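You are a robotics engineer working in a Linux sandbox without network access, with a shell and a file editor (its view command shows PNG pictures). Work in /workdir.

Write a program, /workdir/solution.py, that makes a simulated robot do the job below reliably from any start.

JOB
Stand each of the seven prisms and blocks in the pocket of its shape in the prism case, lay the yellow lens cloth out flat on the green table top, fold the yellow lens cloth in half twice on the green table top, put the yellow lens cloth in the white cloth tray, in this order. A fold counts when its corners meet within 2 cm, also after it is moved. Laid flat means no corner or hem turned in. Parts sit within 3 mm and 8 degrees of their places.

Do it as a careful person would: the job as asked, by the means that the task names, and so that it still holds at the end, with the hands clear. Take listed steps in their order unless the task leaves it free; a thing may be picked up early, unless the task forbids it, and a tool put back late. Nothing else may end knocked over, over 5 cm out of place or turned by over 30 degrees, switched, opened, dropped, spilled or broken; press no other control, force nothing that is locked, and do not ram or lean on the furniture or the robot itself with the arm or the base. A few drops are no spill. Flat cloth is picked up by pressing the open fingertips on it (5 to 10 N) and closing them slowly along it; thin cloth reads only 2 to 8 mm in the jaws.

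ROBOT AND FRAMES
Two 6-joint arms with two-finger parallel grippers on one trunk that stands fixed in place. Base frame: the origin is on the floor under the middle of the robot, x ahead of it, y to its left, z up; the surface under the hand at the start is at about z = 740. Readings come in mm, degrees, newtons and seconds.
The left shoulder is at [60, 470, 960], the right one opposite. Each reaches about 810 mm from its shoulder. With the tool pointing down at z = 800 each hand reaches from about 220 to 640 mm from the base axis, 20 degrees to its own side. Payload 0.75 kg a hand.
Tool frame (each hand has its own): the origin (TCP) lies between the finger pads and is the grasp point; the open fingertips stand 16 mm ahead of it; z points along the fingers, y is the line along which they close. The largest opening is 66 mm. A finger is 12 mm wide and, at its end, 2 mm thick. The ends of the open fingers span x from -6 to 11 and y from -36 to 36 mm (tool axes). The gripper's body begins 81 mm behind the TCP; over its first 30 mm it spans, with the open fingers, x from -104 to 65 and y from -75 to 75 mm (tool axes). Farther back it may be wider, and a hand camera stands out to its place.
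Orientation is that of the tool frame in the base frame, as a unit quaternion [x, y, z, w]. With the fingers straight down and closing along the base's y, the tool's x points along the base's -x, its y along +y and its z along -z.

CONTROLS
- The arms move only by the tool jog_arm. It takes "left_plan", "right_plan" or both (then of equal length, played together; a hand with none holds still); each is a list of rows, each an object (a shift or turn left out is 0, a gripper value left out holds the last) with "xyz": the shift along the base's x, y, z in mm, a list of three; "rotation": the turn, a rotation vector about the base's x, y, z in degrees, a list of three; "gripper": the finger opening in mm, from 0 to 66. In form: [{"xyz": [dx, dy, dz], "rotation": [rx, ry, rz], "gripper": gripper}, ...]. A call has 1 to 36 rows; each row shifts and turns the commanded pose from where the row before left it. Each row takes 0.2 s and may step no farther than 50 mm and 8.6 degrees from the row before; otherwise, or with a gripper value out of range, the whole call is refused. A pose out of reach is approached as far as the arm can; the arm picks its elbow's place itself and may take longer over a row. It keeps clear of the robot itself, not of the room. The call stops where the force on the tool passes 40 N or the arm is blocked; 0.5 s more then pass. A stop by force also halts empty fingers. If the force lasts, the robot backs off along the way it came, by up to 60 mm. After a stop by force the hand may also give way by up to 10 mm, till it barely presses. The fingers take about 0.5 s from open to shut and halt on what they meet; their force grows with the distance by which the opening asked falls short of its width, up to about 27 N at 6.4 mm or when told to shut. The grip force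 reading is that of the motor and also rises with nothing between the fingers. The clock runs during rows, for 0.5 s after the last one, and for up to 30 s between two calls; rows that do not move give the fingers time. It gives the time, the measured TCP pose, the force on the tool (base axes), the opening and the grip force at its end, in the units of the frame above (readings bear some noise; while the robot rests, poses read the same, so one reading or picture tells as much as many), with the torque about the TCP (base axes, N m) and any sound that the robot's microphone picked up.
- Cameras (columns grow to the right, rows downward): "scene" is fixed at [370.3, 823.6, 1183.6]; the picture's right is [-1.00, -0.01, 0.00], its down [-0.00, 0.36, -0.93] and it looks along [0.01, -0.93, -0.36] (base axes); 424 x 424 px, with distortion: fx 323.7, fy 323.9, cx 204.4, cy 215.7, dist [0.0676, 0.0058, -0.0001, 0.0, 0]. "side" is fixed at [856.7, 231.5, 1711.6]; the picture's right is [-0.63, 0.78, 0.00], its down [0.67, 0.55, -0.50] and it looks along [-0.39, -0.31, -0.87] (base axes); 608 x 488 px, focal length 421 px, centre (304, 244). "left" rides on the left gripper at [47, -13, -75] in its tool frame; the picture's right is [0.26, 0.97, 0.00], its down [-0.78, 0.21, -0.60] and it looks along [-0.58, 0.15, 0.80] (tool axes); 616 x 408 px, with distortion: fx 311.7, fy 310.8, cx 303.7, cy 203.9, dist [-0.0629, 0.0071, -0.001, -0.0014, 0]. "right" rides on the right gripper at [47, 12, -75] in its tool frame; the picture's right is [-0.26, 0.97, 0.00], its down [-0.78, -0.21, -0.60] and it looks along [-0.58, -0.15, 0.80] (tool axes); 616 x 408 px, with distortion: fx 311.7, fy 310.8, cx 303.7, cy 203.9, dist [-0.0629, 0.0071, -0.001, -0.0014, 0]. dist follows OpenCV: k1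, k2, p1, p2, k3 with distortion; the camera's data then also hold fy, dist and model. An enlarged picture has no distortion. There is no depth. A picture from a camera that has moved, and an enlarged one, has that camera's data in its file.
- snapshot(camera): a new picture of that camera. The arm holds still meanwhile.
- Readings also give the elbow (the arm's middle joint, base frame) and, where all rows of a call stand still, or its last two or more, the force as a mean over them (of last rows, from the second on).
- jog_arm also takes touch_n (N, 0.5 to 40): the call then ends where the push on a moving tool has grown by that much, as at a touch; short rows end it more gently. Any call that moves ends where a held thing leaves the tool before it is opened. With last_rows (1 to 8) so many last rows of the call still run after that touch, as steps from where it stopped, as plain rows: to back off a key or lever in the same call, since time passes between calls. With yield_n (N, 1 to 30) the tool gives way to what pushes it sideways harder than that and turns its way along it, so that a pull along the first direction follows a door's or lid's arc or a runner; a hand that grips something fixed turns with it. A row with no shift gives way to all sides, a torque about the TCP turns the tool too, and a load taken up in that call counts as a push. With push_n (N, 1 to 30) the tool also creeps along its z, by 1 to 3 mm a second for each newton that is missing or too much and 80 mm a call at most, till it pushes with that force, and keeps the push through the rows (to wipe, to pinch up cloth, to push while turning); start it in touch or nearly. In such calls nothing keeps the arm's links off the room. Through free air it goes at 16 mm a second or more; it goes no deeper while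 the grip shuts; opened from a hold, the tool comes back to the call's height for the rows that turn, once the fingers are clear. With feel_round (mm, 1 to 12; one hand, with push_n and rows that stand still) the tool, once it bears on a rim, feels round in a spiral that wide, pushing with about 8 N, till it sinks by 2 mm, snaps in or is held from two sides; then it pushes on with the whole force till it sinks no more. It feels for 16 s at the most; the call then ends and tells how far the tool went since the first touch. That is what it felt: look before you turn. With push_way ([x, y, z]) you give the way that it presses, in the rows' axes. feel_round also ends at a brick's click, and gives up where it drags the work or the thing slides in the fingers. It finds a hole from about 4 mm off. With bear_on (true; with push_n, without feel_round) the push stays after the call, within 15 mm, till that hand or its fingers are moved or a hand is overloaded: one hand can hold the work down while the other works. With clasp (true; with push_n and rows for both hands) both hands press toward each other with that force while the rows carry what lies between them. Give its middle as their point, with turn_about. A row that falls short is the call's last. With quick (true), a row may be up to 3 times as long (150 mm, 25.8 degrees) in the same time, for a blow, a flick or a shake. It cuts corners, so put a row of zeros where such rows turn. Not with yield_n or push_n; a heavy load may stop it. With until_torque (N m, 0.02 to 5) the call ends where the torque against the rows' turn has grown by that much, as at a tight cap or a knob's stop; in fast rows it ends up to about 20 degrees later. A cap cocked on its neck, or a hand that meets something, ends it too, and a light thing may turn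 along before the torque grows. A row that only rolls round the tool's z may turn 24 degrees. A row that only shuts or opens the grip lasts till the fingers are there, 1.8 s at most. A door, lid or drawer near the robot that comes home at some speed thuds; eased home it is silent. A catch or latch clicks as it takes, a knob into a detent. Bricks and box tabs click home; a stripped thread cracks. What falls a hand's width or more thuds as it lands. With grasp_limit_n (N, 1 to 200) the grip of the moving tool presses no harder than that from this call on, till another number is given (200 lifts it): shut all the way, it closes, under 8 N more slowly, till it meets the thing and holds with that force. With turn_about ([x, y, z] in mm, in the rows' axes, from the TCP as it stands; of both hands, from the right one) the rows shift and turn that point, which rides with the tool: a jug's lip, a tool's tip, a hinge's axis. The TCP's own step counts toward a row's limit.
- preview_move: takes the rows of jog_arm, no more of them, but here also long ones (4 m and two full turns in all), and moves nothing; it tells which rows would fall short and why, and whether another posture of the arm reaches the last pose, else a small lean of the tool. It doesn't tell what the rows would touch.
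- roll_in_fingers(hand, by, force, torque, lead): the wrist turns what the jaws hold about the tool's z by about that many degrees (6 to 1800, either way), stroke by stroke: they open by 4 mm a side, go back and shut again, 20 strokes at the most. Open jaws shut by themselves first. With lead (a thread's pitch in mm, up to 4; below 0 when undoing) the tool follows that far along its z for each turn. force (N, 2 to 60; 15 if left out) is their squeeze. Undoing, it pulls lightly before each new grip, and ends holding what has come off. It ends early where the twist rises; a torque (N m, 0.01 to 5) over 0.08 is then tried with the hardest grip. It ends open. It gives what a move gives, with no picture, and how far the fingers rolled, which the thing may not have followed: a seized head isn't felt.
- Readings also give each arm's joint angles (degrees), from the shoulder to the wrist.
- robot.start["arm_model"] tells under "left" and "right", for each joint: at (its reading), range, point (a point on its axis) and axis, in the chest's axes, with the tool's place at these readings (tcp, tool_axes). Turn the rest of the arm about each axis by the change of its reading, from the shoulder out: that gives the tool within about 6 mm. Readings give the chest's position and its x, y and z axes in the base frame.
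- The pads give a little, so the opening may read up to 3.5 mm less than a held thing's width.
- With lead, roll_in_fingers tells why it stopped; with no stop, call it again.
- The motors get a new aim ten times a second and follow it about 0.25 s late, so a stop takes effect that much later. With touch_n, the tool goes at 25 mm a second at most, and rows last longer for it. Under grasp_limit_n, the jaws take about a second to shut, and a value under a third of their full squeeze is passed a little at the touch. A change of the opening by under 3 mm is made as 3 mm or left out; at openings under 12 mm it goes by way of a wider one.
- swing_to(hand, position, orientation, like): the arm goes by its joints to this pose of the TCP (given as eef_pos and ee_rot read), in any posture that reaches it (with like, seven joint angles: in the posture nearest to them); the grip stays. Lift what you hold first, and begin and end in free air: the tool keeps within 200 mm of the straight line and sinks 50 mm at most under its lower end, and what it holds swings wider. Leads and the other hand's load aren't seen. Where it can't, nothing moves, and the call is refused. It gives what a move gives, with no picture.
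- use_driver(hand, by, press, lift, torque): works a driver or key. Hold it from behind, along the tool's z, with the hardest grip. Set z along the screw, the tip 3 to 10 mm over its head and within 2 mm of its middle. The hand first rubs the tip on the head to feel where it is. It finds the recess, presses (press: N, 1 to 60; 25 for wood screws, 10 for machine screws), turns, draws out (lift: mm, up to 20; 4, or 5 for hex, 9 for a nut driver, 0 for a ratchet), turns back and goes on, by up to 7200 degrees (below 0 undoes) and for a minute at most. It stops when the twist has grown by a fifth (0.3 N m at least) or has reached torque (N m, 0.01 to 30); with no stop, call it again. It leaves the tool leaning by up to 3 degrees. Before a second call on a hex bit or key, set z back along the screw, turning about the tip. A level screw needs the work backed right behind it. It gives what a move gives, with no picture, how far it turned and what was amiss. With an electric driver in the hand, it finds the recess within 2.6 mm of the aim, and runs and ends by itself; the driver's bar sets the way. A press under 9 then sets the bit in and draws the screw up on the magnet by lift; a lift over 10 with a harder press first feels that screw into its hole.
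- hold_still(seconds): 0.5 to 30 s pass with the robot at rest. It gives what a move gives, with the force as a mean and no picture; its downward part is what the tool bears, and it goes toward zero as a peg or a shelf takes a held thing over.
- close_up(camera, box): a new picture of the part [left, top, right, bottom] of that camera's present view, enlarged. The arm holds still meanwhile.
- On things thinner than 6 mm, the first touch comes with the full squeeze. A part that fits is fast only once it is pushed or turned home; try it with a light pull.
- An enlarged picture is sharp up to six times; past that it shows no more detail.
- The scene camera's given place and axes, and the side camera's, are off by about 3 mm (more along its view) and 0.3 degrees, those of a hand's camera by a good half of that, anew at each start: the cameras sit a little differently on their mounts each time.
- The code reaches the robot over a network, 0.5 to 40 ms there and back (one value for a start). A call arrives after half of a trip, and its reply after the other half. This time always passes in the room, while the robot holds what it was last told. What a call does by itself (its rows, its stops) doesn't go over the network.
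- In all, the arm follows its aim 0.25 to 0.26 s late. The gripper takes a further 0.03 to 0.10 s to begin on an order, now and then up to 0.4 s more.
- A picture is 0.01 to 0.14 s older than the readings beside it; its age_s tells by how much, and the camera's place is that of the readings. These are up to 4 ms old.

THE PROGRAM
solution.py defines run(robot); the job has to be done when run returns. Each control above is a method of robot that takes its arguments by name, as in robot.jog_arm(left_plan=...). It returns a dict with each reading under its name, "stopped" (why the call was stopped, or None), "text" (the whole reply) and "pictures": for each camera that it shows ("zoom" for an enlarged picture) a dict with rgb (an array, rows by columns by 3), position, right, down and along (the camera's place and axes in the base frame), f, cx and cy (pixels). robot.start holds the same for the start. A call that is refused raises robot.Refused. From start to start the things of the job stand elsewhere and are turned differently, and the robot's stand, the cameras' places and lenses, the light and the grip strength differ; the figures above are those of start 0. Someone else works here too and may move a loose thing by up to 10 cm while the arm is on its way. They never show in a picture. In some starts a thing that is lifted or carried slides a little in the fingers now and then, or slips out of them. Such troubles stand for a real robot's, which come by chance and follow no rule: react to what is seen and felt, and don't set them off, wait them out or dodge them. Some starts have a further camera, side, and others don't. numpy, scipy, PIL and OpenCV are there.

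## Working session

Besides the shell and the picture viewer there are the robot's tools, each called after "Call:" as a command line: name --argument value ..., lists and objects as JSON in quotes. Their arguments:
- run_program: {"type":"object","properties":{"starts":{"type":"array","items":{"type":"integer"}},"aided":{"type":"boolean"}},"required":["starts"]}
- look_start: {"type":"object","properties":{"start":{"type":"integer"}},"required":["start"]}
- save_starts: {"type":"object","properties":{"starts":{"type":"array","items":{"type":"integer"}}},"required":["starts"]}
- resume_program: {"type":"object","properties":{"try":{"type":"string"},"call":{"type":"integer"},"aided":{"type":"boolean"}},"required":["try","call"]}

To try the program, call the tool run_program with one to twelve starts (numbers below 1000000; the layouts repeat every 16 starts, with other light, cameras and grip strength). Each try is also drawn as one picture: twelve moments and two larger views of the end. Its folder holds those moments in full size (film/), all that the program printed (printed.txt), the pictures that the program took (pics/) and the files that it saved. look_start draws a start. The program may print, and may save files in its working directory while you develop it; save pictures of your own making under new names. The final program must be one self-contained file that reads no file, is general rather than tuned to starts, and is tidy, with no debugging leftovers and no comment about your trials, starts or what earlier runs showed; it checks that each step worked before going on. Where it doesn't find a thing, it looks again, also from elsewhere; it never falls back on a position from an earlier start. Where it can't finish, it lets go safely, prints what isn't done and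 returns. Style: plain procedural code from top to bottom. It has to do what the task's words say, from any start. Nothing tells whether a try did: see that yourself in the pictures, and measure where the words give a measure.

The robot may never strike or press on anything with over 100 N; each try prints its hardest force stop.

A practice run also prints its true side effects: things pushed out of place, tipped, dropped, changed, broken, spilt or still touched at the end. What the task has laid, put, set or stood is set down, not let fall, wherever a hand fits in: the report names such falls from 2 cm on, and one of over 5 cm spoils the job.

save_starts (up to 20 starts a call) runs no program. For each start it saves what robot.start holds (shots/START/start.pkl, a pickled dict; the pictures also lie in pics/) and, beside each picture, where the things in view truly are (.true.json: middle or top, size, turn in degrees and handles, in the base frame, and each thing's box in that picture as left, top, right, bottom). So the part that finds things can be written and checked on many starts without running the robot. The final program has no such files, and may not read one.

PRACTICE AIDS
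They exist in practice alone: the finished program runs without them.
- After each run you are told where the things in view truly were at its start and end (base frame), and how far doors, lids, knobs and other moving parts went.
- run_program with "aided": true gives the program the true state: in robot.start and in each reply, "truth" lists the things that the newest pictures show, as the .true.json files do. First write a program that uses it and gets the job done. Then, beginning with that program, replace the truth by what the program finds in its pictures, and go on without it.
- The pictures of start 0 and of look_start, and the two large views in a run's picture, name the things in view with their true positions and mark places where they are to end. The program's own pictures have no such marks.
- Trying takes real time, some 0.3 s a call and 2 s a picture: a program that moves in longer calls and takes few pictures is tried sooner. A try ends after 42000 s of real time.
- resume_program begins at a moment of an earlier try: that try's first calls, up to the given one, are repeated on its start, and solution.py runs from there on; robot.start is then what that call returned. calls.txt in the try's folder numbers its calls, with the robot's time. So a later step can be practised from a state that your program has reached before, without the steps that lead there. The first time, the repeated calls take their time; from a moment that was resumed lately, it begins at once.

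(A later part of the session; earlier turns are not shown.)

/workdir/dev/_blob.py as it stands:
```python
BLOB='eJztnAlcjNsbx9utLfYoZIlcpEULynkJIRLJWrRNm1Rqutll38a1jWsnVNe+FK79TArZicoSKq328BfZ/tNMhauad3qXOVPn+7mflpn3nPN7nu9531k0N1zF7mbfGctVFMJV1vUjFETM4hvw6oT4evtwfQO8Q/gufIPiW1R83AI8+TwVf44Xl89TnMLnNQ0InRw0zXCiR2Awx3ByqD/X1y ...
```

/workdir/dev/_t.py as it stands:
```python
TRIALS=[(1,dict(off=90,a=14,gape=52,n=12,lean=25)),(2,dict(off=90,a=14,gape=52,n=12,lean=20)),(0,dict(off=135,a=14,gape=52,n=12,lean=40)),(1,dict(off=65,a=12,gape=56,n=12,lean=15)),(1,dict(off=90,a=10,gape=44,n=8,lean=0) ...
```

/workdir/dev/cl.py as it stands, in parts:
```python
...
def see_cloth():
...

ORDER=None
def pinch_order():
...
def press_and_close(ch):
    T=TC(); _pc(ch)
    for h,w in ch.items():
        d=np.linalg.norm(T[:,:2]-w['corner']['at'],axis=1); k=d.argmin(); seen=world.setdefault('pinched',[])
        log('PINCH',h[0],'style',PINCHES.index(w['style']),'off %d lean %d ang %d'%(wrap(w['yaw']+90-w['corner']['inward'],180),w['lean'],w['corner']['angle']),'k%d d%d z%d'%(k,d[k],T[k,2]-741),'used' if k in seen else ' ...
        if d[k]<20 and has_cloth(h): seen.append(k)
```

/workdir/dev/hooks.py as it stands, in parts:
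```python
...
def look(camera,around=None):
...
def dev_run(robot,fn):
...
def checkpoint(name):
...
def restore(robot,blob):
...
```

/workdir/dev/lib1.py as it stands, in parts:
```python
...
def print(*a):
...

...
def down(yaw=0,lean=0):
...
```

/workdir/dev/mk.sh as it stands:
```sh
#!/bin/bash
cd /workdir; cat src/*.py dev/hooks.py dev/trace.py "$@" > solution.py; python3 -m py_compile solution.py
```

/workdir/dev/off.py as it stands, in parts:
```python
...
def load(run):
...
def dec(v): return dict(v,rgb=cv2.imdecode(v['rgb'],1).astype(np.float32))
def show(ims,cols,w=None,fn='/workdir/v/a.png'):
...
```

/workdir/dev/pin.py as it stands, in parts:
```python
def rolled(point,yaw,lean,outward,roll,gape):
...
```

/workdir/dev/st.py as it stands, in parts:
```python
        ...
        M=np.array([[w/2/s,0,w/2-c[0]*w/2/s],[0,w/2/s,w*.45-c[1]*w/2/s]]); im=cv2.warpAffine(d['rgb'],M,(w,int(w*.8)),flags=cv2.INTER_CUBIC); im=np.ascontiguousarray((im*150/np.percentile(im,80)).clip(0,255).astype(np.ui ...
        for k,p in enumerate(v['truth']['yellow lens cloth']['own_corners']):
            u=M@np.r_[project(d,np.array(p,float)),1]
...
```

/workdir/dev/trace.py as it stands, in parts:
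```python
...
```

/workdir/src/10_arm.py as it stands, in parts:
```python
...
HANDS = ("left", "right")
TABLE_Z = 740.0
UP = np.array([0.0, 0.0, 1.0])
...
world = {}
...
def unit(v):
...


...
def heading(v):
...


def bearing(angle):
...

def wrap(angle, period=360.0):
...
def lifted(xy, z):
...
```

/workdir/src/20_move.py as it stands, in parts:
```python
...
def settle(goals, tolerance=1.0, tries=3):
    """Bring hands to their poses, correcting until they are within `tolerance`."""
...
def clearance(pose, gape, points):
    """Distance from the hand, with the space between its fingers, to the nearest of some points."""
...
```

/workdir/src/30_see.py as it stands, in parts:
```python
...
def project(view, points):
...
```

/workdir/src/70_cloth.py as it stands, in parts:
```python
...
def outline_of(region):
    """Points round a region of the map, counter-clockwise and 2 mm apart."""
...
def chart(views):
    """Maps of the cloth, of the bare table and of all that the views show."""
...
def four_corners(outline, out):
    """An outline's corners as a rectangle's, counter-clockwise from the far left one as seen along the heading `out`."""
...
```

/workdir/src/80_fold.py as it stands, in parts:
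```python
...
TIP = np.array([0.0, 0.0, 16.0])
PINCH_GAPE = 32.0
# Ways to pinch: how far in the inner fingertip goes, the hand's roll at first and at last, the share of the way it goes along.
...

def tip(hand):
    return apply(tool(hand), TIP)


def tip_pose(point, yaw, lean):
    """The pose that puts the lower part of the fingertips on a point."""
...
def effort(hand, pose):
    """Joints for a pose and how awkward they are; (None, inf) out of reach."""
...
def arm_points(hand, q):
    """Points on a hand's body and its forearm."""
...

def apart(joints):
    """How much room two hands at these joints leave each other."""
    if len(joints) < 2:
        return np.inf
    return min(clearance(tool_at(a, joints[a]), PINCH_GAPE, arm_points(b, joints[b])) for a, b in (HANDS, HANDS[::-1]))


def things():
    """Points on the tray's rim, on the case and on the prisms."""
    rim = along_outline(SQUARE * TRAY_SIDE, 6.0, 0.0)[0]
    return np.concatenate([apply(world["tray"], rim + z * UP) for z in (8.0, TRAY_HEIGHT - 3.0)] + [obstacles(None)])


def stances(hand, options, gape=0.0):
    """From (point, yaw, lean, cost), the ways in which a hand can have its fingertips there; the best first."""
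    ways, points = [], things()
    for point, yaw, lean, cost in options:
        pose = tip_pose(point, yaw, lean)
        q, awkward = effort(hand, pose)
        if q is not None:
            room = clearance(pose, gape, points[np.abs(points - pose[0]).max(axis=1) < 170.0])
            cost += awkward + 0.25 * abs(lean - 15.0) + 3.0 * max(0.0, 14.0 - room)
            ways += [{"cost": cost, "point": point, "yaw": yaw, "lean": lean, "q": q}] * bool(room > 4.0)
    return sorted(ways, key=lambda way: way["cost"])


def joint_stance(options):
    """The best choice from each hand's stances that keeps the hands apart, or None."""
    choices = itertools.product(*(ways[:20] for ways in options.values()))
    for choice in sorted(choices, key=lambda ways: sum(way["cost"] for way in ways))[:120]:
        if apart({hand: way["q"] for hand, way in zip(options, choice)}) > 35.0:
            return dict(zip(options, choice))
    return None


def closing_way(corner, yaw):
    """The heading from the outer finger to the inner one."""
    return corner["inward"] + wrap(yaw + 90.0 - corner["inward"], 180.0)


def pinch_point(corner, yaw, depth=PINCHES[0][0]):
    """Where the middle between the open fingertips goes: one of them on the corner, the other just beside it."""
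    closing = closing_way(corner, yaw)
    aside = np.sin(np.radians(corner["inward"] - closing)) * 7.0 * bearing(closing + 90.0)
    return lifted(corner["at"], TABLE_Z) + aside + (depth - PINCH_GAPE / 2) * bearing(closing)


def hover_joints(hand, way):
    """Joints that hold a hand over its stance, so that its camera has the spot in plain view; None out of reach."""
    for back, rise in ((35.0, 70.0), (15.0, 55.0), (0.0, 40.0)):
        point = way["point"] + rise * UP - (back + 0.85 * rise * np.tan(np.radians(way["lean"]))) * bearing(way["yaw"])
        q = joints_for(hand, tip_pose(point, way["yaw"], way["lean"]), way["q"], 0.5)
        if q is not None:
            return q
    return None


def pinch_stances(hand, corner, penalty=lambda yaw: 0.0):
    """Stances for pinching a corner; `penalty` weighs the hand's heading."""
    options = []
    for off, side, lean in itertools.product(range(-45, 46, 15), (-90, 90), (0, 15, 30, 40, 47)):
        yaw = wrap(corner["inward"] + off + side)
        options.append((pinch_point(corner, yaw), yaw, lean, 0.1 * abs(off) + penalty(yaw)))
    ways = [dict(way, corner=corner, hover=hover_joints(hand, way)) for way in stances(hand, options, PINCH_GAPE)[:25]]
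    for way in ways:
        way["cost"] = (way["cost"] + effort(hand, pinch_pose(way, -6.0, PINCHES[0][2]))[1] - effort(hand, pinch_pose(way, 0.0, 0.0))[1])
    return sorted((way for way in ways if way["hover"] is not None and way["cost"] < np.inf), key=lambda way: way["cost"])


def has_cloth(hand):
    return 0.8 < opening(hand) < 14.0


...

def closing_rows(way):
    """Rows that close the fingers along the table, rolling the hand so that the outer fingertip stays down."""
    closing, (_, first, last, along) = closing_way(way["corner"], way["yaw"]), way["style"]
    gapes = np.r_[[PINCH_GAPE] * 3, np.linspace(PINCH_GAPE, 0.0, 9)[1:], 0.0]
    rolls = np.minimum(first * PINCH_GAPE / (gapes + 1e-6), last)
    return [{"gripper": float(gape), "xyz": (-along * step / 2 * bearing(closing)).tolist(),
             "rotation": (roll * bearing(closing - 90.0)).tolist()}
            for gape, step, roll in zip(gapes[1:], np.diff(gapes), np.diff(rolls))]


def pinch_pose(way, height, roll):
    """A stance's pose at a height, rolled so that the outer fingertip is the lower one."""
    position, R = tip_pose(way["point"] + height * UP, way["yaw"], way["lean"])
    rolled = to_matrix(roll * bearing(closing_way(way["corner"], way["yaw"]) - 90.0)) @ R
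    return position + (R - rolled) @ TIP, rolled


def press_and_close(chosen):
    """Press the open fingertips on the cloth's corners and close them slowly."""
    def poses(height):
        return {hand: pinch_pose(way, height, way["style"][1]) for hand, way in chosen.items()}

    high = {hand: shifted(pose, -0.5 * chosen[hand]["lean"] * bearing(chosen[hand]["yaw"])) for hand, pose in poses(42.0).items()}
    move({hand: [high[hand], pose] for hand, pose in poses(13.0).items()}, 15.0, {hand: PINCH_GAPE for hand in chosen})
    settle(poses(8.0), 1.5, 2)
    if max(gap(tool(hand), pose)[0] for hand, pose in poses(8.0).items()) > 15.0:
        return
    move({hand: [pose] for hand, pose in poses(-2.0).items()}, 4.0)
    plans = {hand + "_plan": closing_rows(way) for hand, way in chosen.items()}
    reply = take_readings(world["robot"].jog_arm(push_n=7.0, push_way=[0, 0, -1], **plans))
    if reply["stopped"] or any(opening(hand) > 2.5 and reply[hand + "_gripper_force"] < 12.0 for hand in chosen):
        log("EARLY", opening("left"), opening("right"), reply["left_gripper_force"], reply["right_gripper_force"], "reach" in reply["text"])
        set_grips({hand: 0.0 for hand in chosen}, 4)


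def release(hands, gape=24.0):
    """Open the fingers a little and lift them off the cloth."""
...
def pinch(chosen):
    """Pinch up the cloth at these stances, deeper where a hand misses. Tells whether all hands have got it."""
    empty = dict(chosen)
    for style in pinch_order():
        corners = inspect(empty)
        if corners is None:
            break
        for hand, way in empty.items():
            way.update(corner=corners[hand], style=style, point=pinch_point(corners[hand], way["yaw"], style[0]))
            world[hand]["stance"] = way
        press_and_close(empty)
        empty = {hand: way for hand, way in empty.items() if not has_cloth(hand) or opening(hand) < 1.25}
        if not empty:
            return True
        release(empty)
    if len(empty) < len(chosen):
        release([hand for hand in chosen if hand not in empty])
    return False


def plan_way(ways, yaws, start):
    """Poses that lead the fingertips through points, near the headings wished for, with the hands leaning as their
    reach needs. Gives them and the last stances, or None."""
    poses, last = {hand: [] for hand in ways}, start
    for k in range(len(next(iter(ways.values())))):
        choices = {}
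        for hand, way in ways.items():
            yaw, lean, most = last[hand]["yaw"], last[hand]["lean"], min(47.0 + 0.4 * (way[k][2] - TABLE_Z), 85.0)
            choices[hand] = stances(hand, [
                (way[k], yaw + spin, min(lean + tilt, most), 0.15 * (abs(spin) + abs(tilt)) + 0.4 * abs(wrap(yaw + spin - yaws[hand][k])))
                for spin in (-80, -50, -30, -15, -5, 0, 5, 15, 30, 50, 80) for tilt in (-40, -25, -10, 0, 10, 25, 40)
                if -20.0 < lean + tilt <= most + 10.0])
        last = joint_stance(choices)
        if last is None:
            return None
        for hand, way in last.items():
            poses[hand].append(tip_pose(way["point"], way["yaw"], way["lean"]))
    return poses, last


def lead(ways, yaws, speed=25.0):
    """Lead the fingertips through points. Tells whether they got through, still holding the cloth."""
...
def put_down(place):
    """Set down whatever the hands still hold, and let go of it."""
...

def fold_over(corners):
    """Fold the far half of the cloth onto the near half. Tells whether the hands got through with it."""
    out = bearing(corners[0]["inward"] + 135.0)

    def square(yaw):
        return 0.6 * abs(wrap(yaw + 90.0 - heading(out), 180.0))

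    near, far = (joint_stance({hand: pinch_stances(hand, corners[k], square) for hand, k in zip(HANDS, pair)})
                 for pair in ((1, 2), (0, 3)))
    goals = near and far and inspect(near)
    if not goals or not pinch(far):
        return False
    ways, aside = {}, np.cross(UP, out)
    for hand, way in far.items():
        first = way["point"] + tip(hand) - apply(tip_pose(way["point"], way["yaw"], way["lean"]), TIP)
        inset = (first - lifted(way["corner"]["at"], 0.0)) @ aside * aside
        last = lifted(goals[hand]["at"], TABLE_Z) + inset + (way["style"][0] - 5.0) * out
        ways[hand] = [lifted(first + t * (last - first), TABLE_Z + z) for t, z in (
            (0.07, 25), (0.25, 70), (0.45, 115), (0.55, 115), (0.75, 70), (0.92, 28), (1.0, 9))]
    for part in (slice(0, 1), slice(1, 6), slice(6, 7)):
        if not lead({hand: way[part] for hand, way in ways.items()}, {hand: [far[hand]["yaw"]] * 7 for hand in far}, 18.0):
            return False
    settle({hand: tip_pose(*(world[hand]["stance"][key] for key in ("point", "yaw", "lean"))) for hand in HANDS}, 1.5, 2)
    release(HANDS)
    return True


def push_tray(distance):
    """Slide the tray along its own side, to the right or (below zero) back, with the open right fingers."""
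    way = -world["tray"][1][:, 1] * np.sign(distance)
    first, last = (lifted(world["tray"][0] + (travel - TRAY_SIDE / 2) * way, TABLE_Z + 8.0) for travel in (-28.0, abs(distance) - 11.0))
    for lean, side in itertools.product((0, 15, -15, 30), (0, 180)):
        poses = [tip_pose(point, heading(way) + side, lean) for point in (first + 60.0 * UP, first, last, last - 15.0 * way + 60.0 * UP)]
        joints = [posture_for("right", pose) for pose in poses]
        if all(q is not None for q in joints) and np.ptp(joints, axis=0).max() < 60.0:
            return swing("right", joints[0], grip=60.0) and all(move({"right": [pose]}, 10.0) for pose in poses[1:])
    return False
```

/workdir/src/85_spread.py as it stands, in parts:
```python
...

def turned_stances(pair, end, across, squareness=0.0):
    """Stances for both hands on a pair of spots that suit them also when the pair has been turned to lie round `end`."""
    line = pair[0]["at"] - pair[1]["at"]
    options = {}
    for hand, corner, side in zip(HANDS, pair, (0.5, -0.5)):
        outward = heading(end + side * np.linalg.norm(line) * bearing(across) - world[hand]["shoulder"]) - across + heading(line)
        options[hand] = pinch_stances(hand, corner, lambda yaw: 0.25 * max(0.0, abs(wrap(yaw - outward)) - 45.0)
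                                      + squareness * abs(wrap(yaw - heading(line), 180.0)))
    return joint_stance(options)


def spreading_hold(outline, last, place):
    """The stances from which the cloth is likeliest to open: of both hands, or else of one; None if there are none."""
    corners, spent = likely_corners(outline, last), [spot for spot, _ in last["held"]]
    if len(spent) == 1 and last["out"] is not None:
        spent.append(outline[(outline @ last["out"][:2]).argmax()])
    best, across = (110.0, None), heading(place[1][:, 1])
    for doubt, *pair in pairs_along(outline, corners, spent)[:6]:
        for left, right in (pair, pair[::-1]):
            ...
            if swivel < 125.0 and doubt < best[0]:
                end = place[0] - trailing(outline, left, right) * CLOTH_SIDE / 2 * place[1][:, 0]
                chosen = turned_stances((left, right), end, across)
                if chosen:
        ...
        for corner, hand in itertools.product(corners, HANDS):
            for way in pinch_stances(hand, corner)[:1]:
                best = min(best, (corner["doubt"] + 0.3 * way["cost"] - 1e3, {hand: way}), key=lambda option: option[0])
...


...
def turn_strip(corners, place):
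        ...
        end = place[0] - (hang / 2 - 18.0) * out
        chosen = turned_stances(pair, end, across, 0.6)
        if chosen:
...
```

```bash
cd /workdir && grep STOPPED runs/035_start1/out.txt | cut -c1-200; python3 - <<'E'
s=open('src/80_fold.py').read()
a=s.index('PINCH_GAPE = 32.0'); b=s.index('def tip(hand)')
s=s[:a]+'''# A corner is pinched in one of two ways. A scrape has one fingertip on the cloth and ploughs the corner up to it with the
# other; a squeeze has both on the table, beside the corner's two edges, and takes all layers. Their tries, in order:
# the opening, how far inside the corner its middle lies, and the roll that keeps the outer fingertip on the table.
PINCHES = {"scrape": [(32.0, 10.0, 4.5), (32.0, 13.0, 4.5), (32.0, 24.0, 0.0)],
           "squeeze": [(52.0, 13.0, 0.0), (58.0, 16.0, 0.0), (66.0, 20.0, 0.0)]}
LAST_ROLL = 10.0


'''+s[b:]
a=s.index('def apart(joints)'); b=s.index('def things()')
s=s[:a]+'''def apart(ways):
    """How much room both hands leave each other in these stances."""
    for hand, way in ways.items():
        if "points" not in way:
            way["points"] = arm_points(hand, way["q"])
    return min(clearance(ways[a]["pose"], ways[a]["gape"], ways[b]["points"]) for a, b in (HANDS, HANDS[::-1]))


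'''+s[b:]
a=s.index('def stances(hand'); b=s.index('def hover_joints')
s=s[:a]+'''def stances(hand, options, gape=0.0):
    """From (point, yaw, lean, cost), the ways in which a hand can have its fingertips there; the best first."""
    ways, points = [], things()
    for point, yaw, lean, cost in options:
        pose = tip_pose(point, yaw, lean)
        q, awkward = effort(hand, pose)
        if q is not None:
            room = clearance(pose, gape, points[np.abs(points - pose[0]).max(axis=1) < 170.0])
            cost += awkward + 0.25 * abs(lean - 15.0) + 3.0 * max(0.0, 14.0 - room)
            if room > 4.0:
                ways.append({"cost": cost, "point": point, "yaw": yaw, "lean": lean, "gape": gape, "pose": pose, "q": q})
    return sorted(ways, key=lambda way: way["cost"])


def joint_stances(options):
    """Choices from each hand's stances that keep the hands apart; the best first."""
    choices = itertools.product(*(ways[:36] for ways in options.values()))
    for choice in sorted(choices, key=lambda ways: sum(way["cost"] for way in ways)):
        if len(choice) == 1 or apart(dict(zip(options, choice))) > 30.0:
            yield dict(zip(options, choice))


def closing_way(corner, yaw):
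    """The heading from the outer finger to the inner one."""
    return corner["inward"] + wrap(yaw + 90.0 - corner["inward"], 180.0)


def pinch_point(corner, depth):
    return lifted(corner["at"], TABLE_Z) + depth * bearing(corner["inward"])


'''+s[b:]
a=s.index('def pinch_stances'); b=s.index('def has_cloth')
s=s[:a]+'''def pinch_stances(hand, corner, kinds, penalty=lambda yaw: 0.0):
    """Stances for pinching a corner in these ways; `penalty` weighs the hand's heading."""
    found = []
    for kind in kinds:
        gape, depth, roll = PINCHES[kind][0]
        best, spread = (0.0, range(-45, 46, 15)) if kind == "scrape" else (90.0, range(-20, 21, 10))
        options = [(pinch_point(corner, depth), yaw, lean, (0.1 if kind == "scrape" else 0.4) * abs(off) + penalty(yaw))
                   for off, side, lean in itertools.product(spread, (-90, 90), (-30, -15, 0, 15, 30, 40, 47))
                   for yaw in [wrap(corner["inward"] + best + off + side)]]
        for way in stances(hand, options, gape)[:45]:
            way.update(kind=kind, corner=corner, hover=hover_joints(hand, way))
            way["cost"] += effort(hand, pinch_pose(way, -6.0, LAST_ROLL * (roll > 0)))[1] - effort(hand, way["pose"])[1]
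            found += [way] * bool(way["hover"] is not None and way["cost"] < np.inf)
    return sorted(found, key=lambda way: way["cost"])


'''+s[b:]
a=s.index('def closing_rows'); b=s.index('def pinch_pose')
s=s[:a]+'''def closing_rows(way, count):
    """Rows that close the fingers along the table; in a scrape the inner one stays put and the outer one stays down."""
    closing, gapes = closing_way(way["corner"], way["yaw"]), way["gape"] * np.r_[1, 1, np.linspace(1, 0, count + 1), 0]
    rolls = np.minimum(way["roll"] * way["gape"] / (gapes + 1e-6), LAST_ROLL)
    return [{"gripper": float(gape), "xyz": (-step / 2 * bearing(closing) * (way["roll"] > 0)).tolist(),
             "rotation": (roll * bearing(closing - 90.0)).tolist()}
            for gape, step, roll in zip(gapes[1:], np.diff(gapes), np.diff(rolls))]


'''+s[b:]
s=s.replace('way["style"][1]) for hand','way["roll"]) for hand').replace('{hand: PINCH_GAPE for hand in chosen}','{hand: way["gape"] for hand, way in chosen.items()}')
s=s.replace('''    plans = {hand + "_plan": closing_rows(way) for hand, way in chosen.items()}''','''    count = int(max(way["gape"] for way in chosen.values()) / 4.0)
    plans = {hand + "_plan": closing_rows(way, count) for hand, way in chosen.items()}''')
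s=s.replace('''    for style in pinch_order():''','''    for attempt in range(3):''')
s=s.replace('''            way.update(corner=corners[hand], style=style, point=pinch_point(corners[hand], way["yaw"], style[0]))
''','''            gape, depth, roll = PINCHES[way["kind"]][attempt]
            way.update(corner=corners[hand], point=pinch_point(corners[hand], depth), gape=gape, depth=depth, roll=roll)
''')
s=s.replace("if -20.0 < lean + tilt <= most + 10.0])\n        last = joint_stance(choices)","if -36.0 < lean + tilt <= most + 10.0])\n        last = next(joint_stances(choices), None)")
s=s.replace('''poses[hand].append(tip_pose(way["point"], way["yaw"], way["lean"]))''','''poses[hand].append(way["pose"])''')
a=s.index('def fold_over'); b=s.index('def push_tray')
s=s[:a]+'''def folding_way(way, goal):
    """The fingertips' way from a stance on a corner to where that corner comes to lie on the corner `goal`."""
    back = unit(lifted(way["corner"]["at"] - goal["at"], 0.0))
    inward = bearing(goal["inward"])
    first, last = way["point"], pinch_point(goal, way.get("depth", 10.0)) + 12.0 * back * (way["kind"] == "scrape")
    return [lifted(first + t * (last - first), TABLE_Z + z) for t, z in (
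        (0.07, 25), (0.25, 70), (0.45, 115), (0.55, 115), (0.75, 70), (0.92, 28), (1.0, 9))]


def fold_over(moved, goals, kinds):
    """Lay two corners of the cloth on two others, one with each hand. Tells whether the hands got through with it."""
    along = heading(moved["left"]["at"] - moved["right"]["at"])

    def square(yaw):
        return 0.6 * abs(wrap(yaw - along, 180.0))

    def yaws(chosen):
        return {hand: np.linspace(way["yaw"], way["yaw"] + wrap(along - way["yaw"], 180.0), 7) for hand, way in chosen.items()}

    tried, options = set(), {hand: pinch_stances(hand, moved[hand], [kinds[hand]], square) for hand in HANDS}
    for chosen in joint_stances(options):
        sides = tuple(wrap(way["yaw"] - along + 90.0) > 0 for way in chosen.values())
        if sides not in tried and plan_way({hand: folding_way(chosen[hand], goals[hand]) for hand in HANDS}, yaws(chosen), chosen):
            break
        tried.add(sides)
    else:
        return False
    if not pinch(chosen) or not lead({hand: folding_way(chosen[hand], goals[hand]) for hand in HANDS}, yaws(chosen), 18.0):
        return False
    settle({hand: world[hand]["stance"]["pose"] for hand in HANDS}, 1.5, 2)
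    release(HANDS)
    return True


'''+s[b:]
s=s.replace('''    inward = bearing(goal["inward"])\n''','')
open('src/80_fold.py','w').write(s)
s=open('src/85_spread.py').read()
s=s.replace('def turned_stances(pair, end, across, squareness=0.0)','def turned_stances(pair, end, across, kinds, squareness=0.0)').replace('pinch_stances(hand, corner, lambda','pinch_stances(hand, corner, kinds, lambda').replace('return joint_stance(options)','return next(joint_stances(options), None)')
s=s.replace('turned_stances((left, right), end, across)','turned_stances((left, right), end, across, PINCHES)').replace('pinch_stances(hand, corner)[:1]','pinch_stances(hand, corner, PINCHES)[:1]').replace('turned_stances(pair, end, across, 0.6)','turned_stances(pair, end, across, ["scrape"], 0.6)')
open('src/85_spread.py','w').write(s)
s=open('dev/cl.py').read()
a=s.index('ORDER=None'); b=s.index('_pc=')
s=s[:a]+s[b:]
s=s.replace("""'style',PINCHES.index(w['style']),""","""w['kind'],int(w['depth']),""")
open('dev/cl.py','w').write(s)
E
cat > dev/e33.py <<'E'
def main(robot):
    restore(robot,BLOB); o=see_cloth(); C=four_corners(o,0.)
    fold_over(dict(left=C[1],right=C[2]),dict(left=C[0],right=C[3]),dict(left='squeeze',right='scrape')); put_down(world['place']); world['tag']='after'; look('left'); look('right'); o=see_cloth(); checkpoint('fold2')
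def run(robot): dev_run(robot,main)
E
dev/mk.sh dev/_blob.py dev/cl.py dev/e33.py; grep -n "PINCH_GAPE\|joint_stance(" src/*.py
python3 - <<'E'
exec(open('/workdir/dev/off.py').read())
L=load('034_start1'); o=outline_of(chart([dec(v) for v in L['views'] if v['tag']=='watch'][2:4])[0]); C=four_corners(o,0.); print([c['at'] for c in C])
def pinch(ch): print({h:(w['yaw'],w['lean'],w['cost']) for h,w in ch.items()},apart(ch))
_pw=plan_way
def plan_way(*a):
    r=_pw(*a); print('plan',r and {h:(w['yaw'],w['lean'],w['cost']) for h,w in r[1].items()}); return r
t=time.time(); fold_over(dict(left=C[1],right=C[2]),dict(left=C[0],right=C[3]),dict(left='squeeze',right='scrape')); print(time.time()-t)
E
```

```text
[224 396s] STOPPED jog_arm stopped in row 11 (right hand): the held thing left the tool; the commanded pose is now the measured one
[array([588.25,  97.19]), array([304.09,  94.03]), array([292.71, -39.59]), array([587.35, -29.56])]
plan {'left': (-75.56982421875, 35, np.float64(18.236126249767274)), 'right': (-125.56982421875, -30, np.float64(53.43608885550542))}
{'left': (-45.56982421875, 15, np.float64(43.95371143072279)), 'right': (-60.56982421875, -30, np.float64(50.91809848652732))} 36.308130704464965
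0.6558194160461426
```

Call:
resume_program --try "034_start1" --call 207 --aided true

```text
start 1: the program ran to its end; ended at 408 s after 24 calls; force stops 0; side effects: none; picture: runs/036_start1/film.png
truly, at the start (base frame, mm): prism case middle [589.0, 359.0, 749.0], turned -54.0 degrees; triangular prism middle [312.0, 317.0, 761.0], turned -65.0 degrees; half round block middle [307.0, 475.0, 761.0], turned -98.0 degrees; right angle prism middle [387.0, 527.0, 761.0], turned 12.0 degrees; oblong block middle [303.0, 395.0, 761.0], turned -10.0 degrees; round rod lens middle [398.0, 250.0, 755.0], turned 97.0 degrees; splitter cube middle [365.0, 428.0, 761.0], turned -70.0 degrees; trapezoid prism middle [383.0, 337.0, 761.0], turned 130.0 degrees; yellow lens cloth middle [562.0, -253.0, 755.0], its own corners [[566.0, -176.0, 741.0], [595.0, -231.0, 742.0], [619.0, -382.0, 741.0], [512.0, -257.0, 745.0]], 23% lying open; green table top top [635.0, 350.0, 740.0], turned -90.0 degrees; white cloth tray inside top [383.0, -244.0, 743.0], turned -106.0 degrees; white cloth tray middle [383.0, -244.0, 752.0], turned -106.0 degrees; black pad middle [335.0, 400.0, 743.0], turned -90.0 degrees
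truly, at the end (base frame, mm): prism case middle [589.0, 359.0, 749.0], turned -54.0 degrees; triangular prism middle [312.0, 317.0, 761.0], turned -65.0 degrees; half round block middle [307.0, 475.0, 761.0], turned -98.0 degrees; right angle prism middle [387.0, 527.0, 761.0], turned 12.0 degrees; oblong block middle [303.0, 395.0, 761.0], turned -10.0 degrees; round rod lens middle [398.0, 250.0, 755.0], turned 97.0 degrees; splitter cube middle [365.0, 428.0, 761.0], turned -70.0 degrees; trapezoid prism middle [383.0, 337.0, 761.0], turned 130.0 degrees; yellow lens cloth middle [533.0, 45.0, 746.0], its own corners [[594.0, 119.0, 745.0], [561.0, 113.0, 745.0], [560.0, 101.0, 749.0], [590.0, 111.0, 744.0]], 22% lying open; green table top top [635.0, 350.0, 740.0], turned -90.0 degrees; white cloth tray inside top [383.0, -244.0, 743.0], turned -106.0 degrees; white cloth tray middle [383.0, -244.0, 752.0], turned -106.0 degrees
```

```bash
cd /workdir && R=$(ls -d runs/*_start1 | tail -1 | cut -d/ -f2); cut -c1-260 runs/$R/out.txt; cat > dev/last.py <<'E'
# last.py run n cols width [tags]: the last n views
exec(open('/workdir/dev/off.py').read())
L=load(sys.argv[1]); V=[v for v in L['views'] if len(sys.argv)<6 or str(v['tag']) in sys.argv[5].split(',')][-int(sys.argv[2]):]
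show([dec(v)['rgb'].astype(np.uint8) for v in V],int(sys.argv[3]),int(sys.argv[4])); print([(v['n'],v['tag'],v['camera'][0]) for v in V])
E
python3 dev/last.py $R 8 4 400
```

```text
[210 375s] SEE area 0.46 [285. 135. 293. 127.] 9.77 ([[584, 105, 749], [302, 100, 741], [290, 87, 747], [577, 95, 750]], 0.5, 766.0)
[213 380s]  inspect {'l': ([303.0, 93.0], [306.0, 95.0], -46, 15, 43), 'r': ([293.0, -42.0], [292.0, -40.0], -61, -30, 51)}
[218 389s] EARLY 5.20 1.70 3.00 20.80 False
[219 390s] PINCH l squeeze 13 off -90 lean 15 ang 90 k1 d6 z0 new open 2.30
[219 390s] PINCH r scrape 10 off -15 lean -30 ang 90 k2 d127 z6 used open 1.70
[219 390s]   pinch () -> True open 2.3 1.7
[224 398s]  HELD {'l': ([581.0, 81.0, 754.0], 2.2, [(0, [13.0, 36.0, -12.0]), (1, [-8.0, 28.0, 0.0]), (2, [-9.0, 23.0, -11.0]), (3, [9.0, 28.0, -11.0])]), 'r': ([570.0, -20.0, 753.0], 1.7, [])}
[226 402s] fold_over () -> True open 23.7 24.2
[231 407s] SEE area 0.20 [113. 147. 114. 142.] 12.27 ([[594, 119, 745], [561, 113, 745], [560, 101, 749], [590, 111, 744]], 0.22, 777.0)
[231 407s] CHECKPOINT fold2 231
[231 407s] cpu 2.31
[(212, 'hover', 'l'), (213, 'hover', 'r'), (223, 'held', 'l'), (224, 'held', 'r'), (227, 'after', 'l'), (228, 'after', 'r'), (230, 'watch', 'l'), (231, 'watch', 'r')]
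```

View /workdir/v/a.png

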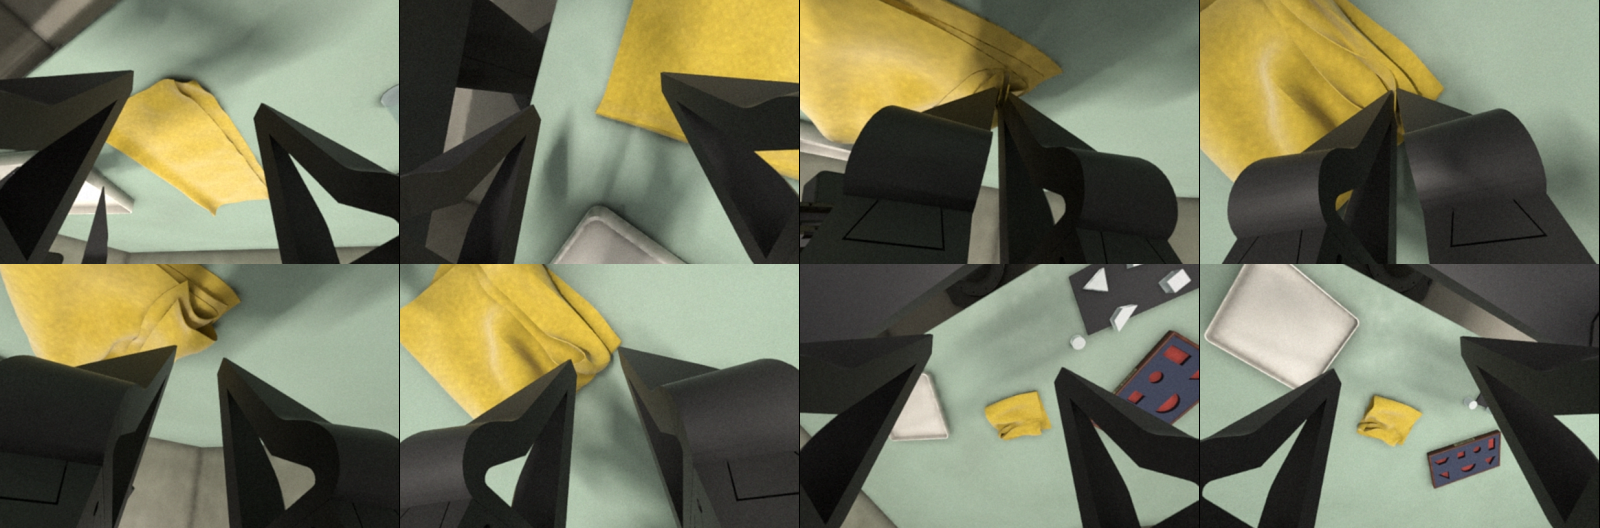

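```bash
cd /workdir && echo "TRIALS=[(1,dict(off=45,a=16,gape=52,n=12,roll=8)),(1,dict(off=45,a=13,gape=40,n=10,roll=7,roll2=20,along=1)),(1,dict(off=45,a=16,gape=52,n=12,roll=14)),(1,dict(off=20,a=13,gape=44,n=10,roll=10,along=1)),(1,dict(off=45,a=13,gape=44,n=10,roll=25,along=1)),(1,dict(off=45,a=16,gape=52,n=12,roll=4))]" > dev/_t.py; sed -i 's/^    opts=.*/    opts=[(lifted(corner["at"],TABLE_Z),wrap(closing+s),lean,0.) for s in (-90,90)]/' dev/e32.py; dev/mk.sh dev/_blob.py dev/cl.py dev/_t.py dev/e32.py
```

```text
(no output)
```

Call:
resume_program --try "034_start1" --call 207 --aided true

```text
start 1: the program ran to its end; ended at 550 s after 131 calls; force stops 0; side effects: none; picture: runs/037_start1/film.png
truly, at the start (base frame, mm): prism case middle [589.0, 359.0, 749.0], turned -54.0 degrees; triangular prism middle [312.0, 317.0, 761.0], turned -65.0 degrees; half round block middle [307.0, 475.0, 761.0], turned -98.0 degrees; right angle prism middle [387.0, 527.0, 761.0], turned 12.0 degrees; oblong block middle [303.0, 395.0, 761.0], turned -10.0 degrees; round rod lens middle [398.0, 250.0, 755.0], turned 97.0 degrees; splitter cube middle [365.0, 428.0, 761.0], turned -70.0 degrees; trapezoid prism middle [383.0, 337.0, 761.0], turned 130.0 degrees; yellow lens cloth middle [562.0, -253.0, 755.0], its own corners [[566.0, -176.0, 741.0], [595.0, -231.0, 742.0], [619.0, -382.0, 741.0], [512.0, -257.0, 745.0]], 23% lying open; green table top top [635.0, 350.0, 740.0], turned -90.0 degrees; white cloth tray inside top [383.0, -244.0, 743.0], turned -106.0 degrees; white cloth tray middle [383.0, -244.0, 752.0], turned -106.0 degrees; black pad middle [335.0, 400.0, 743.0], turned -90.0 degrees
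truly, at the end (base frame, mm): prism case middle [589.0, 359.0, 749.0], turned -54.0 degrees; triangular prism middle [312.0, 317.0, 761.0], turned -65.0 degrees; half round block middle [307.0, 475.0, 761.0], turned -98.0 degrees; right angle prism middle [387.0, 527.0, 761.0], turned 12.0 degrees; oblong block middle [303.0, 395.0, 761.0], turned -10.0 degrees; round rod lens middle [398.0, 250.0, 755.0], turned 97.0 degrees; splitter cube middle [365.0, 428.0, 761.0], turned -70.0 degrees; trapezoid prism middle [383.0, 337.0, 761.0], turned 130.0 degrees; yellow lens cloth middle [422.0, 44.0, 743.0], its own corners [[565.0, 115.0, 749.0], [320.0, 121.0, 743.0], [307.0, 101.0, 743.0], [551.0, 111.0, 749.0]], 47% lying open; green table top top [635.0, 350.0, 740.0], turned -90.0 degrees; white cloth tray inside top [383.0, -244.0, 743.0], turned -106.0 degrees; black pad middle [335.0, 400.0, 743.0], turned -90.0 degrees; white cloth tray middle [383.0, -244.0, 752.0], turned -106.0 degrees
```

```bash
cd /workdir && R=$(ls -d runs/*_start1 | tail -1 | cut -d/ -f2); grep -E "TRIAL|Error" runs/$R/out.txt | cut -c1-330; python3 dev/st.py $R 8 200
```

```text
[224 400s] TRIAL l {'off': 45, 'a': 16, 'gape': 52, 'n': 12, 'roll': 8} drift [ 4. -2.  1.] open 3.00 2.30   [(1, [-23, 4, 1], [-14, 8, 0]), (2, [-22, -14, 7], [-4, -2, 1])]
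[245 425s] TRIAL l {'off': 45, 'a': 13, 'gape': 40, 'n': 10, 'roll': 7, 'roll2': 20, 'along': 1} drift [14. 15.  0.] open 1.70 1.70   [(1, [-19, -8, 1], [-7, 0, 0]), (2, [-1, -18, 2], [-8, -17, 13])]
[267 457s] TRIAL l {'off': 45, 'a': 16, 'gape': 52, 'n': 12, 'roll': 14} drift [ 0. -2.  1.] open 7.80 2.70   [(1, [-21, -10, 1], [-8, -1, 2]), (2, [-21, -30, 1], [-12, -28, 21])]
[287 483s] TRIAL l {'off': 20, 'a': 13, 'gape': 44, 'n': 10, 'roll': 10, 'along': 1} drift [19.  6.  1.] open 2.00 2.00   [(1, [-20, -5, 1], [-5, -2, 1]), (2, [-14, -31, 1], [-23, -39, 20])]
[310 516s] TRIAL l {'off': 45, 'a': 13, 'gape': 44, 'n': 10, 'roll': 25, 'along': 1} drift [20. 11.  3.] open 2.20 2.20   [(1, [-10, 32, 5], [-34, 19, -32]), (2, [-18, 11, 4], [-20, 13, -1])]
[333 545s] TRIAL l {'off': 45, 'a': 16, 'gape': 52, 'n': 12, 'roll': 4} drift [ 7. -1.  1.] open 2.50 2.50   [(1, [-32, 14, 5], [-25, 11, 20]), (2, [-30, -5, 2], [-16, 7, 11])]
```

```bash
cd /workdir && python3 - <<'E'
s=open('src/80_fold.py').read()
s=s.replace('''PINCHES = {"scrape": [(32.0, 10.0, 4.5), (32.0, 13.0, 4.5), (32.0, 24.0, 0.0)],''','''PINCHES = {"scrape": [(52.0, 15.0, 7.0), (52.0, 19.0, 4.0), (40.0, 28.0, 0.0)],''').replace("LAST_ROLL = 10.0\n","")
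s=s.replace("LAST_ROLL * (roll > 0)","roll")
a=s.index('def closing_rows'); b=s.index('def pinch_pose')
s=s[:a]+s[b:]
s=s.replace('''    count = int(max(way["gape"] for way in chosen.values()) / 4.0)
    plans = {hand + "_plan": closing_rows(way, count) for hand, way in chosen.items()}
''','''    shares = np.r_[1.0, np.linspace(1.0, 0.0, 12), 0.0, 0.0]
    plans = {hand + "_plan": [{"gripper": float(share * way["gape"])} for share in shares] for hand, way in chosen.items()}
''')
s=s.replace('''    return position + (R - rolled) @ TIP, rolled''','''    return position + (R - rolled) @ TIP + way["gape"] / 2 * abs(rolled[2, 1]) * UP, rolled''')
s=s.replace('''way.get("depth", 10.0)) + 12.0 * back * (way["kind"] == "scrape")''','''way.get("depth", 15.0)) + 9.0 * back''')
open('src/80_fold.py','w').write(s)
E
sed -i "s/left='squeeze'/left='scrape'/" dev/e33.py; dev/mk.sh dev/_blob.py dev/cl.py dev/e33.py
```

```text
(no output)
```

Call:
resume_program --try "034_start1" --call 207 --aided true

```text
start 1: the program ran to its end; ended at 406 s after 24 calls; force stops 0; side effects: none; picture: runs/038_start1/film.png
truly, at the start (base frame, mm): prism case middle [589.0, 359.0, 749.0], turned -54.0 degrees; triangular prism middle [312.0, 317.0, 761.0], turned -65.0 degrees; half round block middle [307.0, 475.0, 761.0], turned -98.0 degrees; right angle prism middle [387.0, 527.0, 761.0], turned 12.0 degrees; oblong block middle [303.0, 395.0, 761.0], turned -10.0 degrees; round rod lens middle [398.0, 250.0, 755.0], turned 97.0 degrees; splitter cube middle [365.0, 428.0, 761.0], turned -70.0 degrees; trapezoid prism middle [383.0, 337.0, 761.0], turned 130.0 degrees; yellow lens cloth middle [562.0, -253.0, 755.0], its own corners [[566.0, -176.0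, 741.0], [595.0, -231.0, 742.0], [619.0, -382.0, 741.0], [512.0, -257.0, 745.0]], 23% lying open; green table top top [635.0, 350.0, 740.0], turned -90.0 degrees; white cloth tray inside top [383.0, -244.0, 743.0], turned -106.0 degrees; white cloth tray middle [383.0, -244.0, 752.0], turned -106.0 degrees; black pad middle [335.0, 400.0, 743.0], turned -90.0 degrees
truly, at the end (base frame, mm): prism case middle [589.0, 359.0, 749.0], turned -54.0 degrees; triangular prism middle [312.0, 317.0, 761.0], turned -65.0 degrees; half round block middle [307.0, 475.0, 761.0], turned -98.0 degrees; right angle prism middle [387.0, 527.0, 761.0], turned 12.0 degrees; oblong block middle [303.0, 395.0, 761.0], turned -10.0 degrees; round rod lens middle [398.0, 250.0, 755.0], turned 97.0 degrees; splitter cube middle [365.0, 428.0, 761.0], turned -70.0 degrees; trapezoid prism middle [383.0, 337.0, 761.0], turned 130.0 degrees; yellow lens cloth middle [514.0, 37.0, 745.0], its own corners [[589.0, 104.0, 748.0], [563.0, 102.0, 754.0], [572.0, 84.0, 751.0], [574.0, 104.0, 742.0]], 27% lying open; green table top top [635.0, 350.0, 740.0], turned -90.0 degrees; white cloth tray inside top [383.0, -244.0, 743.0], turned -106.0 degrees; white cloth tray middle [383.0, -244.0, 752.0], turned -106.0 degrees
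```

```bash
cd /workdir && R=$(ls -d runs/*_start1 | tail -1 | cut -d/ -f2); cut -c1-260 runs/$R/out.txt; python3 dev/last.py $R 6 3 440
```

```text
[210 375s] SEE area 0.46 [285. 133. 293. 128.] 10.27 ([[584, 105, 749], [302, 100, 741], [290, 87, 747], [577, 95, 750]], 0.5, 766.0)
[213 380s]  inspect {'l': ([303.0, 93.0], [302.0, 91.0], 60, -30, 38), 'r': ([293.0, -40.0], [295.0, -23.0], 120, 15, 30)}
[218 385s] STOPPED jog_arm stopped in row 9 (left hand): the held thing left the tool; the commanded pose is now the measured one
[218 388s] EARLY 17.40 19.90 0.10 2.00 False
[219 391s] PINCH l scrape 15 off 15 lean -30 ang 90 k1 d8 z0 new open 2.30
[219 391s] PINCH r scrape 15 off -15 lean 15 ang 90 k2 d110 z6 used open 1.80
[219 391s]   pinch () -> True open 2.3 1.8
[224 398s]  HELD {'l': ([568.0, 80.0, 752.0], 2.2, [(0, [20.0, 25.0, -3.0]), (1, [-7.0, 19.0, -2.0]), (2, [-4.0, 2.0, -3.0]), (3, [4.0, 25.0, -9.0])]), 'r': ([569.0, -13.0, 757.0], 1.7, [])}
[226 401s] fold_over () -> True open 24.4 23.8
[231 406s] SEE area 0.24 [140. 148. 128. 141.] 13.66 ([[589, 104, 748], [563, 102, 754], [572, 84, 751], [574, 104, 742]], 0.27, 769.0)
[231 406s] CHECKPOINT fold2 231
[231 406s] cpu 2.23
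[(223, 'held', 'l'), (224, 'held', 'r'), (227, 'after', 'l'), (228, 'after', 'r'), (230, 'watch', 'l'), (231, 'watch', 'r')]
```

View /workdir/v/a.png

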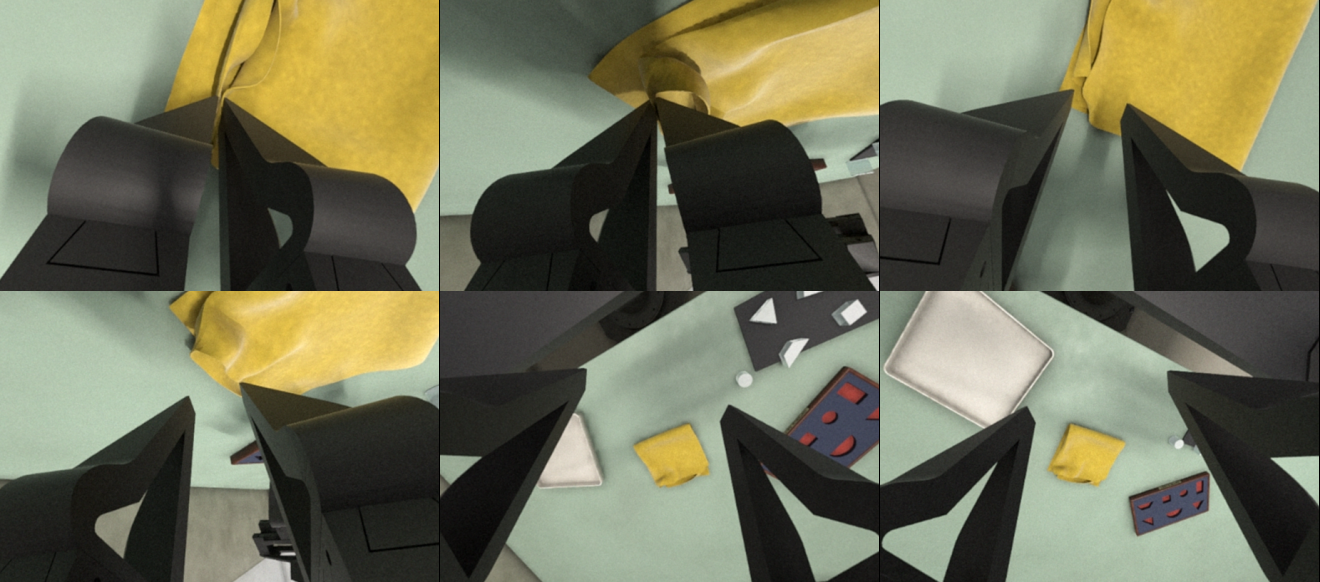

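```bash
cd /workdir && python3 - <<'E'
exec(open('/workdir/dev/off.py').read())
L=load('038_start1'); ims=[]
for v in L['views']:
    if v['n'] in (223,227,230,231,212,213):
        d=dec(v); T=np.array(v['truth']['yellow lens cloth']['own_corners'],float); c0=T.mean(0) if v['n']>220 else (T[1] if v['n']==212 else np.array([293,-40,745.]))
        if v['n']>229: c0=np.array([520,35,745.])
        c=project(d,c0); s=d['focal']*(60 if v['n']<229 else 110)/np.linalg.norm(c0-d['pose'][0]); w=440
        M=np.array([[w/2/s,0,w/2-c[0]*w/2/s],[0,w/2/s,w/2-c[1]*w/2/s]]); im=cv2.warpAffine(d['rgb'],M,(w,w),flags=cv2.INTER_CUBIC); im=np.ascontiguousarray((im*170/np.percentile(im,80)).clip(0,255).astype(np.uint8))
        for k,p in enumerate(T):
            u=M@np.r_[project(d,p),1]
            if np.abs(u).max()<2000: cv2.circle(im,(int(u[0]),int(u[1])),2,(255,0,0),-1); cv2.putText(im,str(k),(int(u[0])+3,int(u[1])),0,.5,(255,0,0),1)
        ims.append(im)
show(ims,3,440)
E
```

```text
(no output)
```

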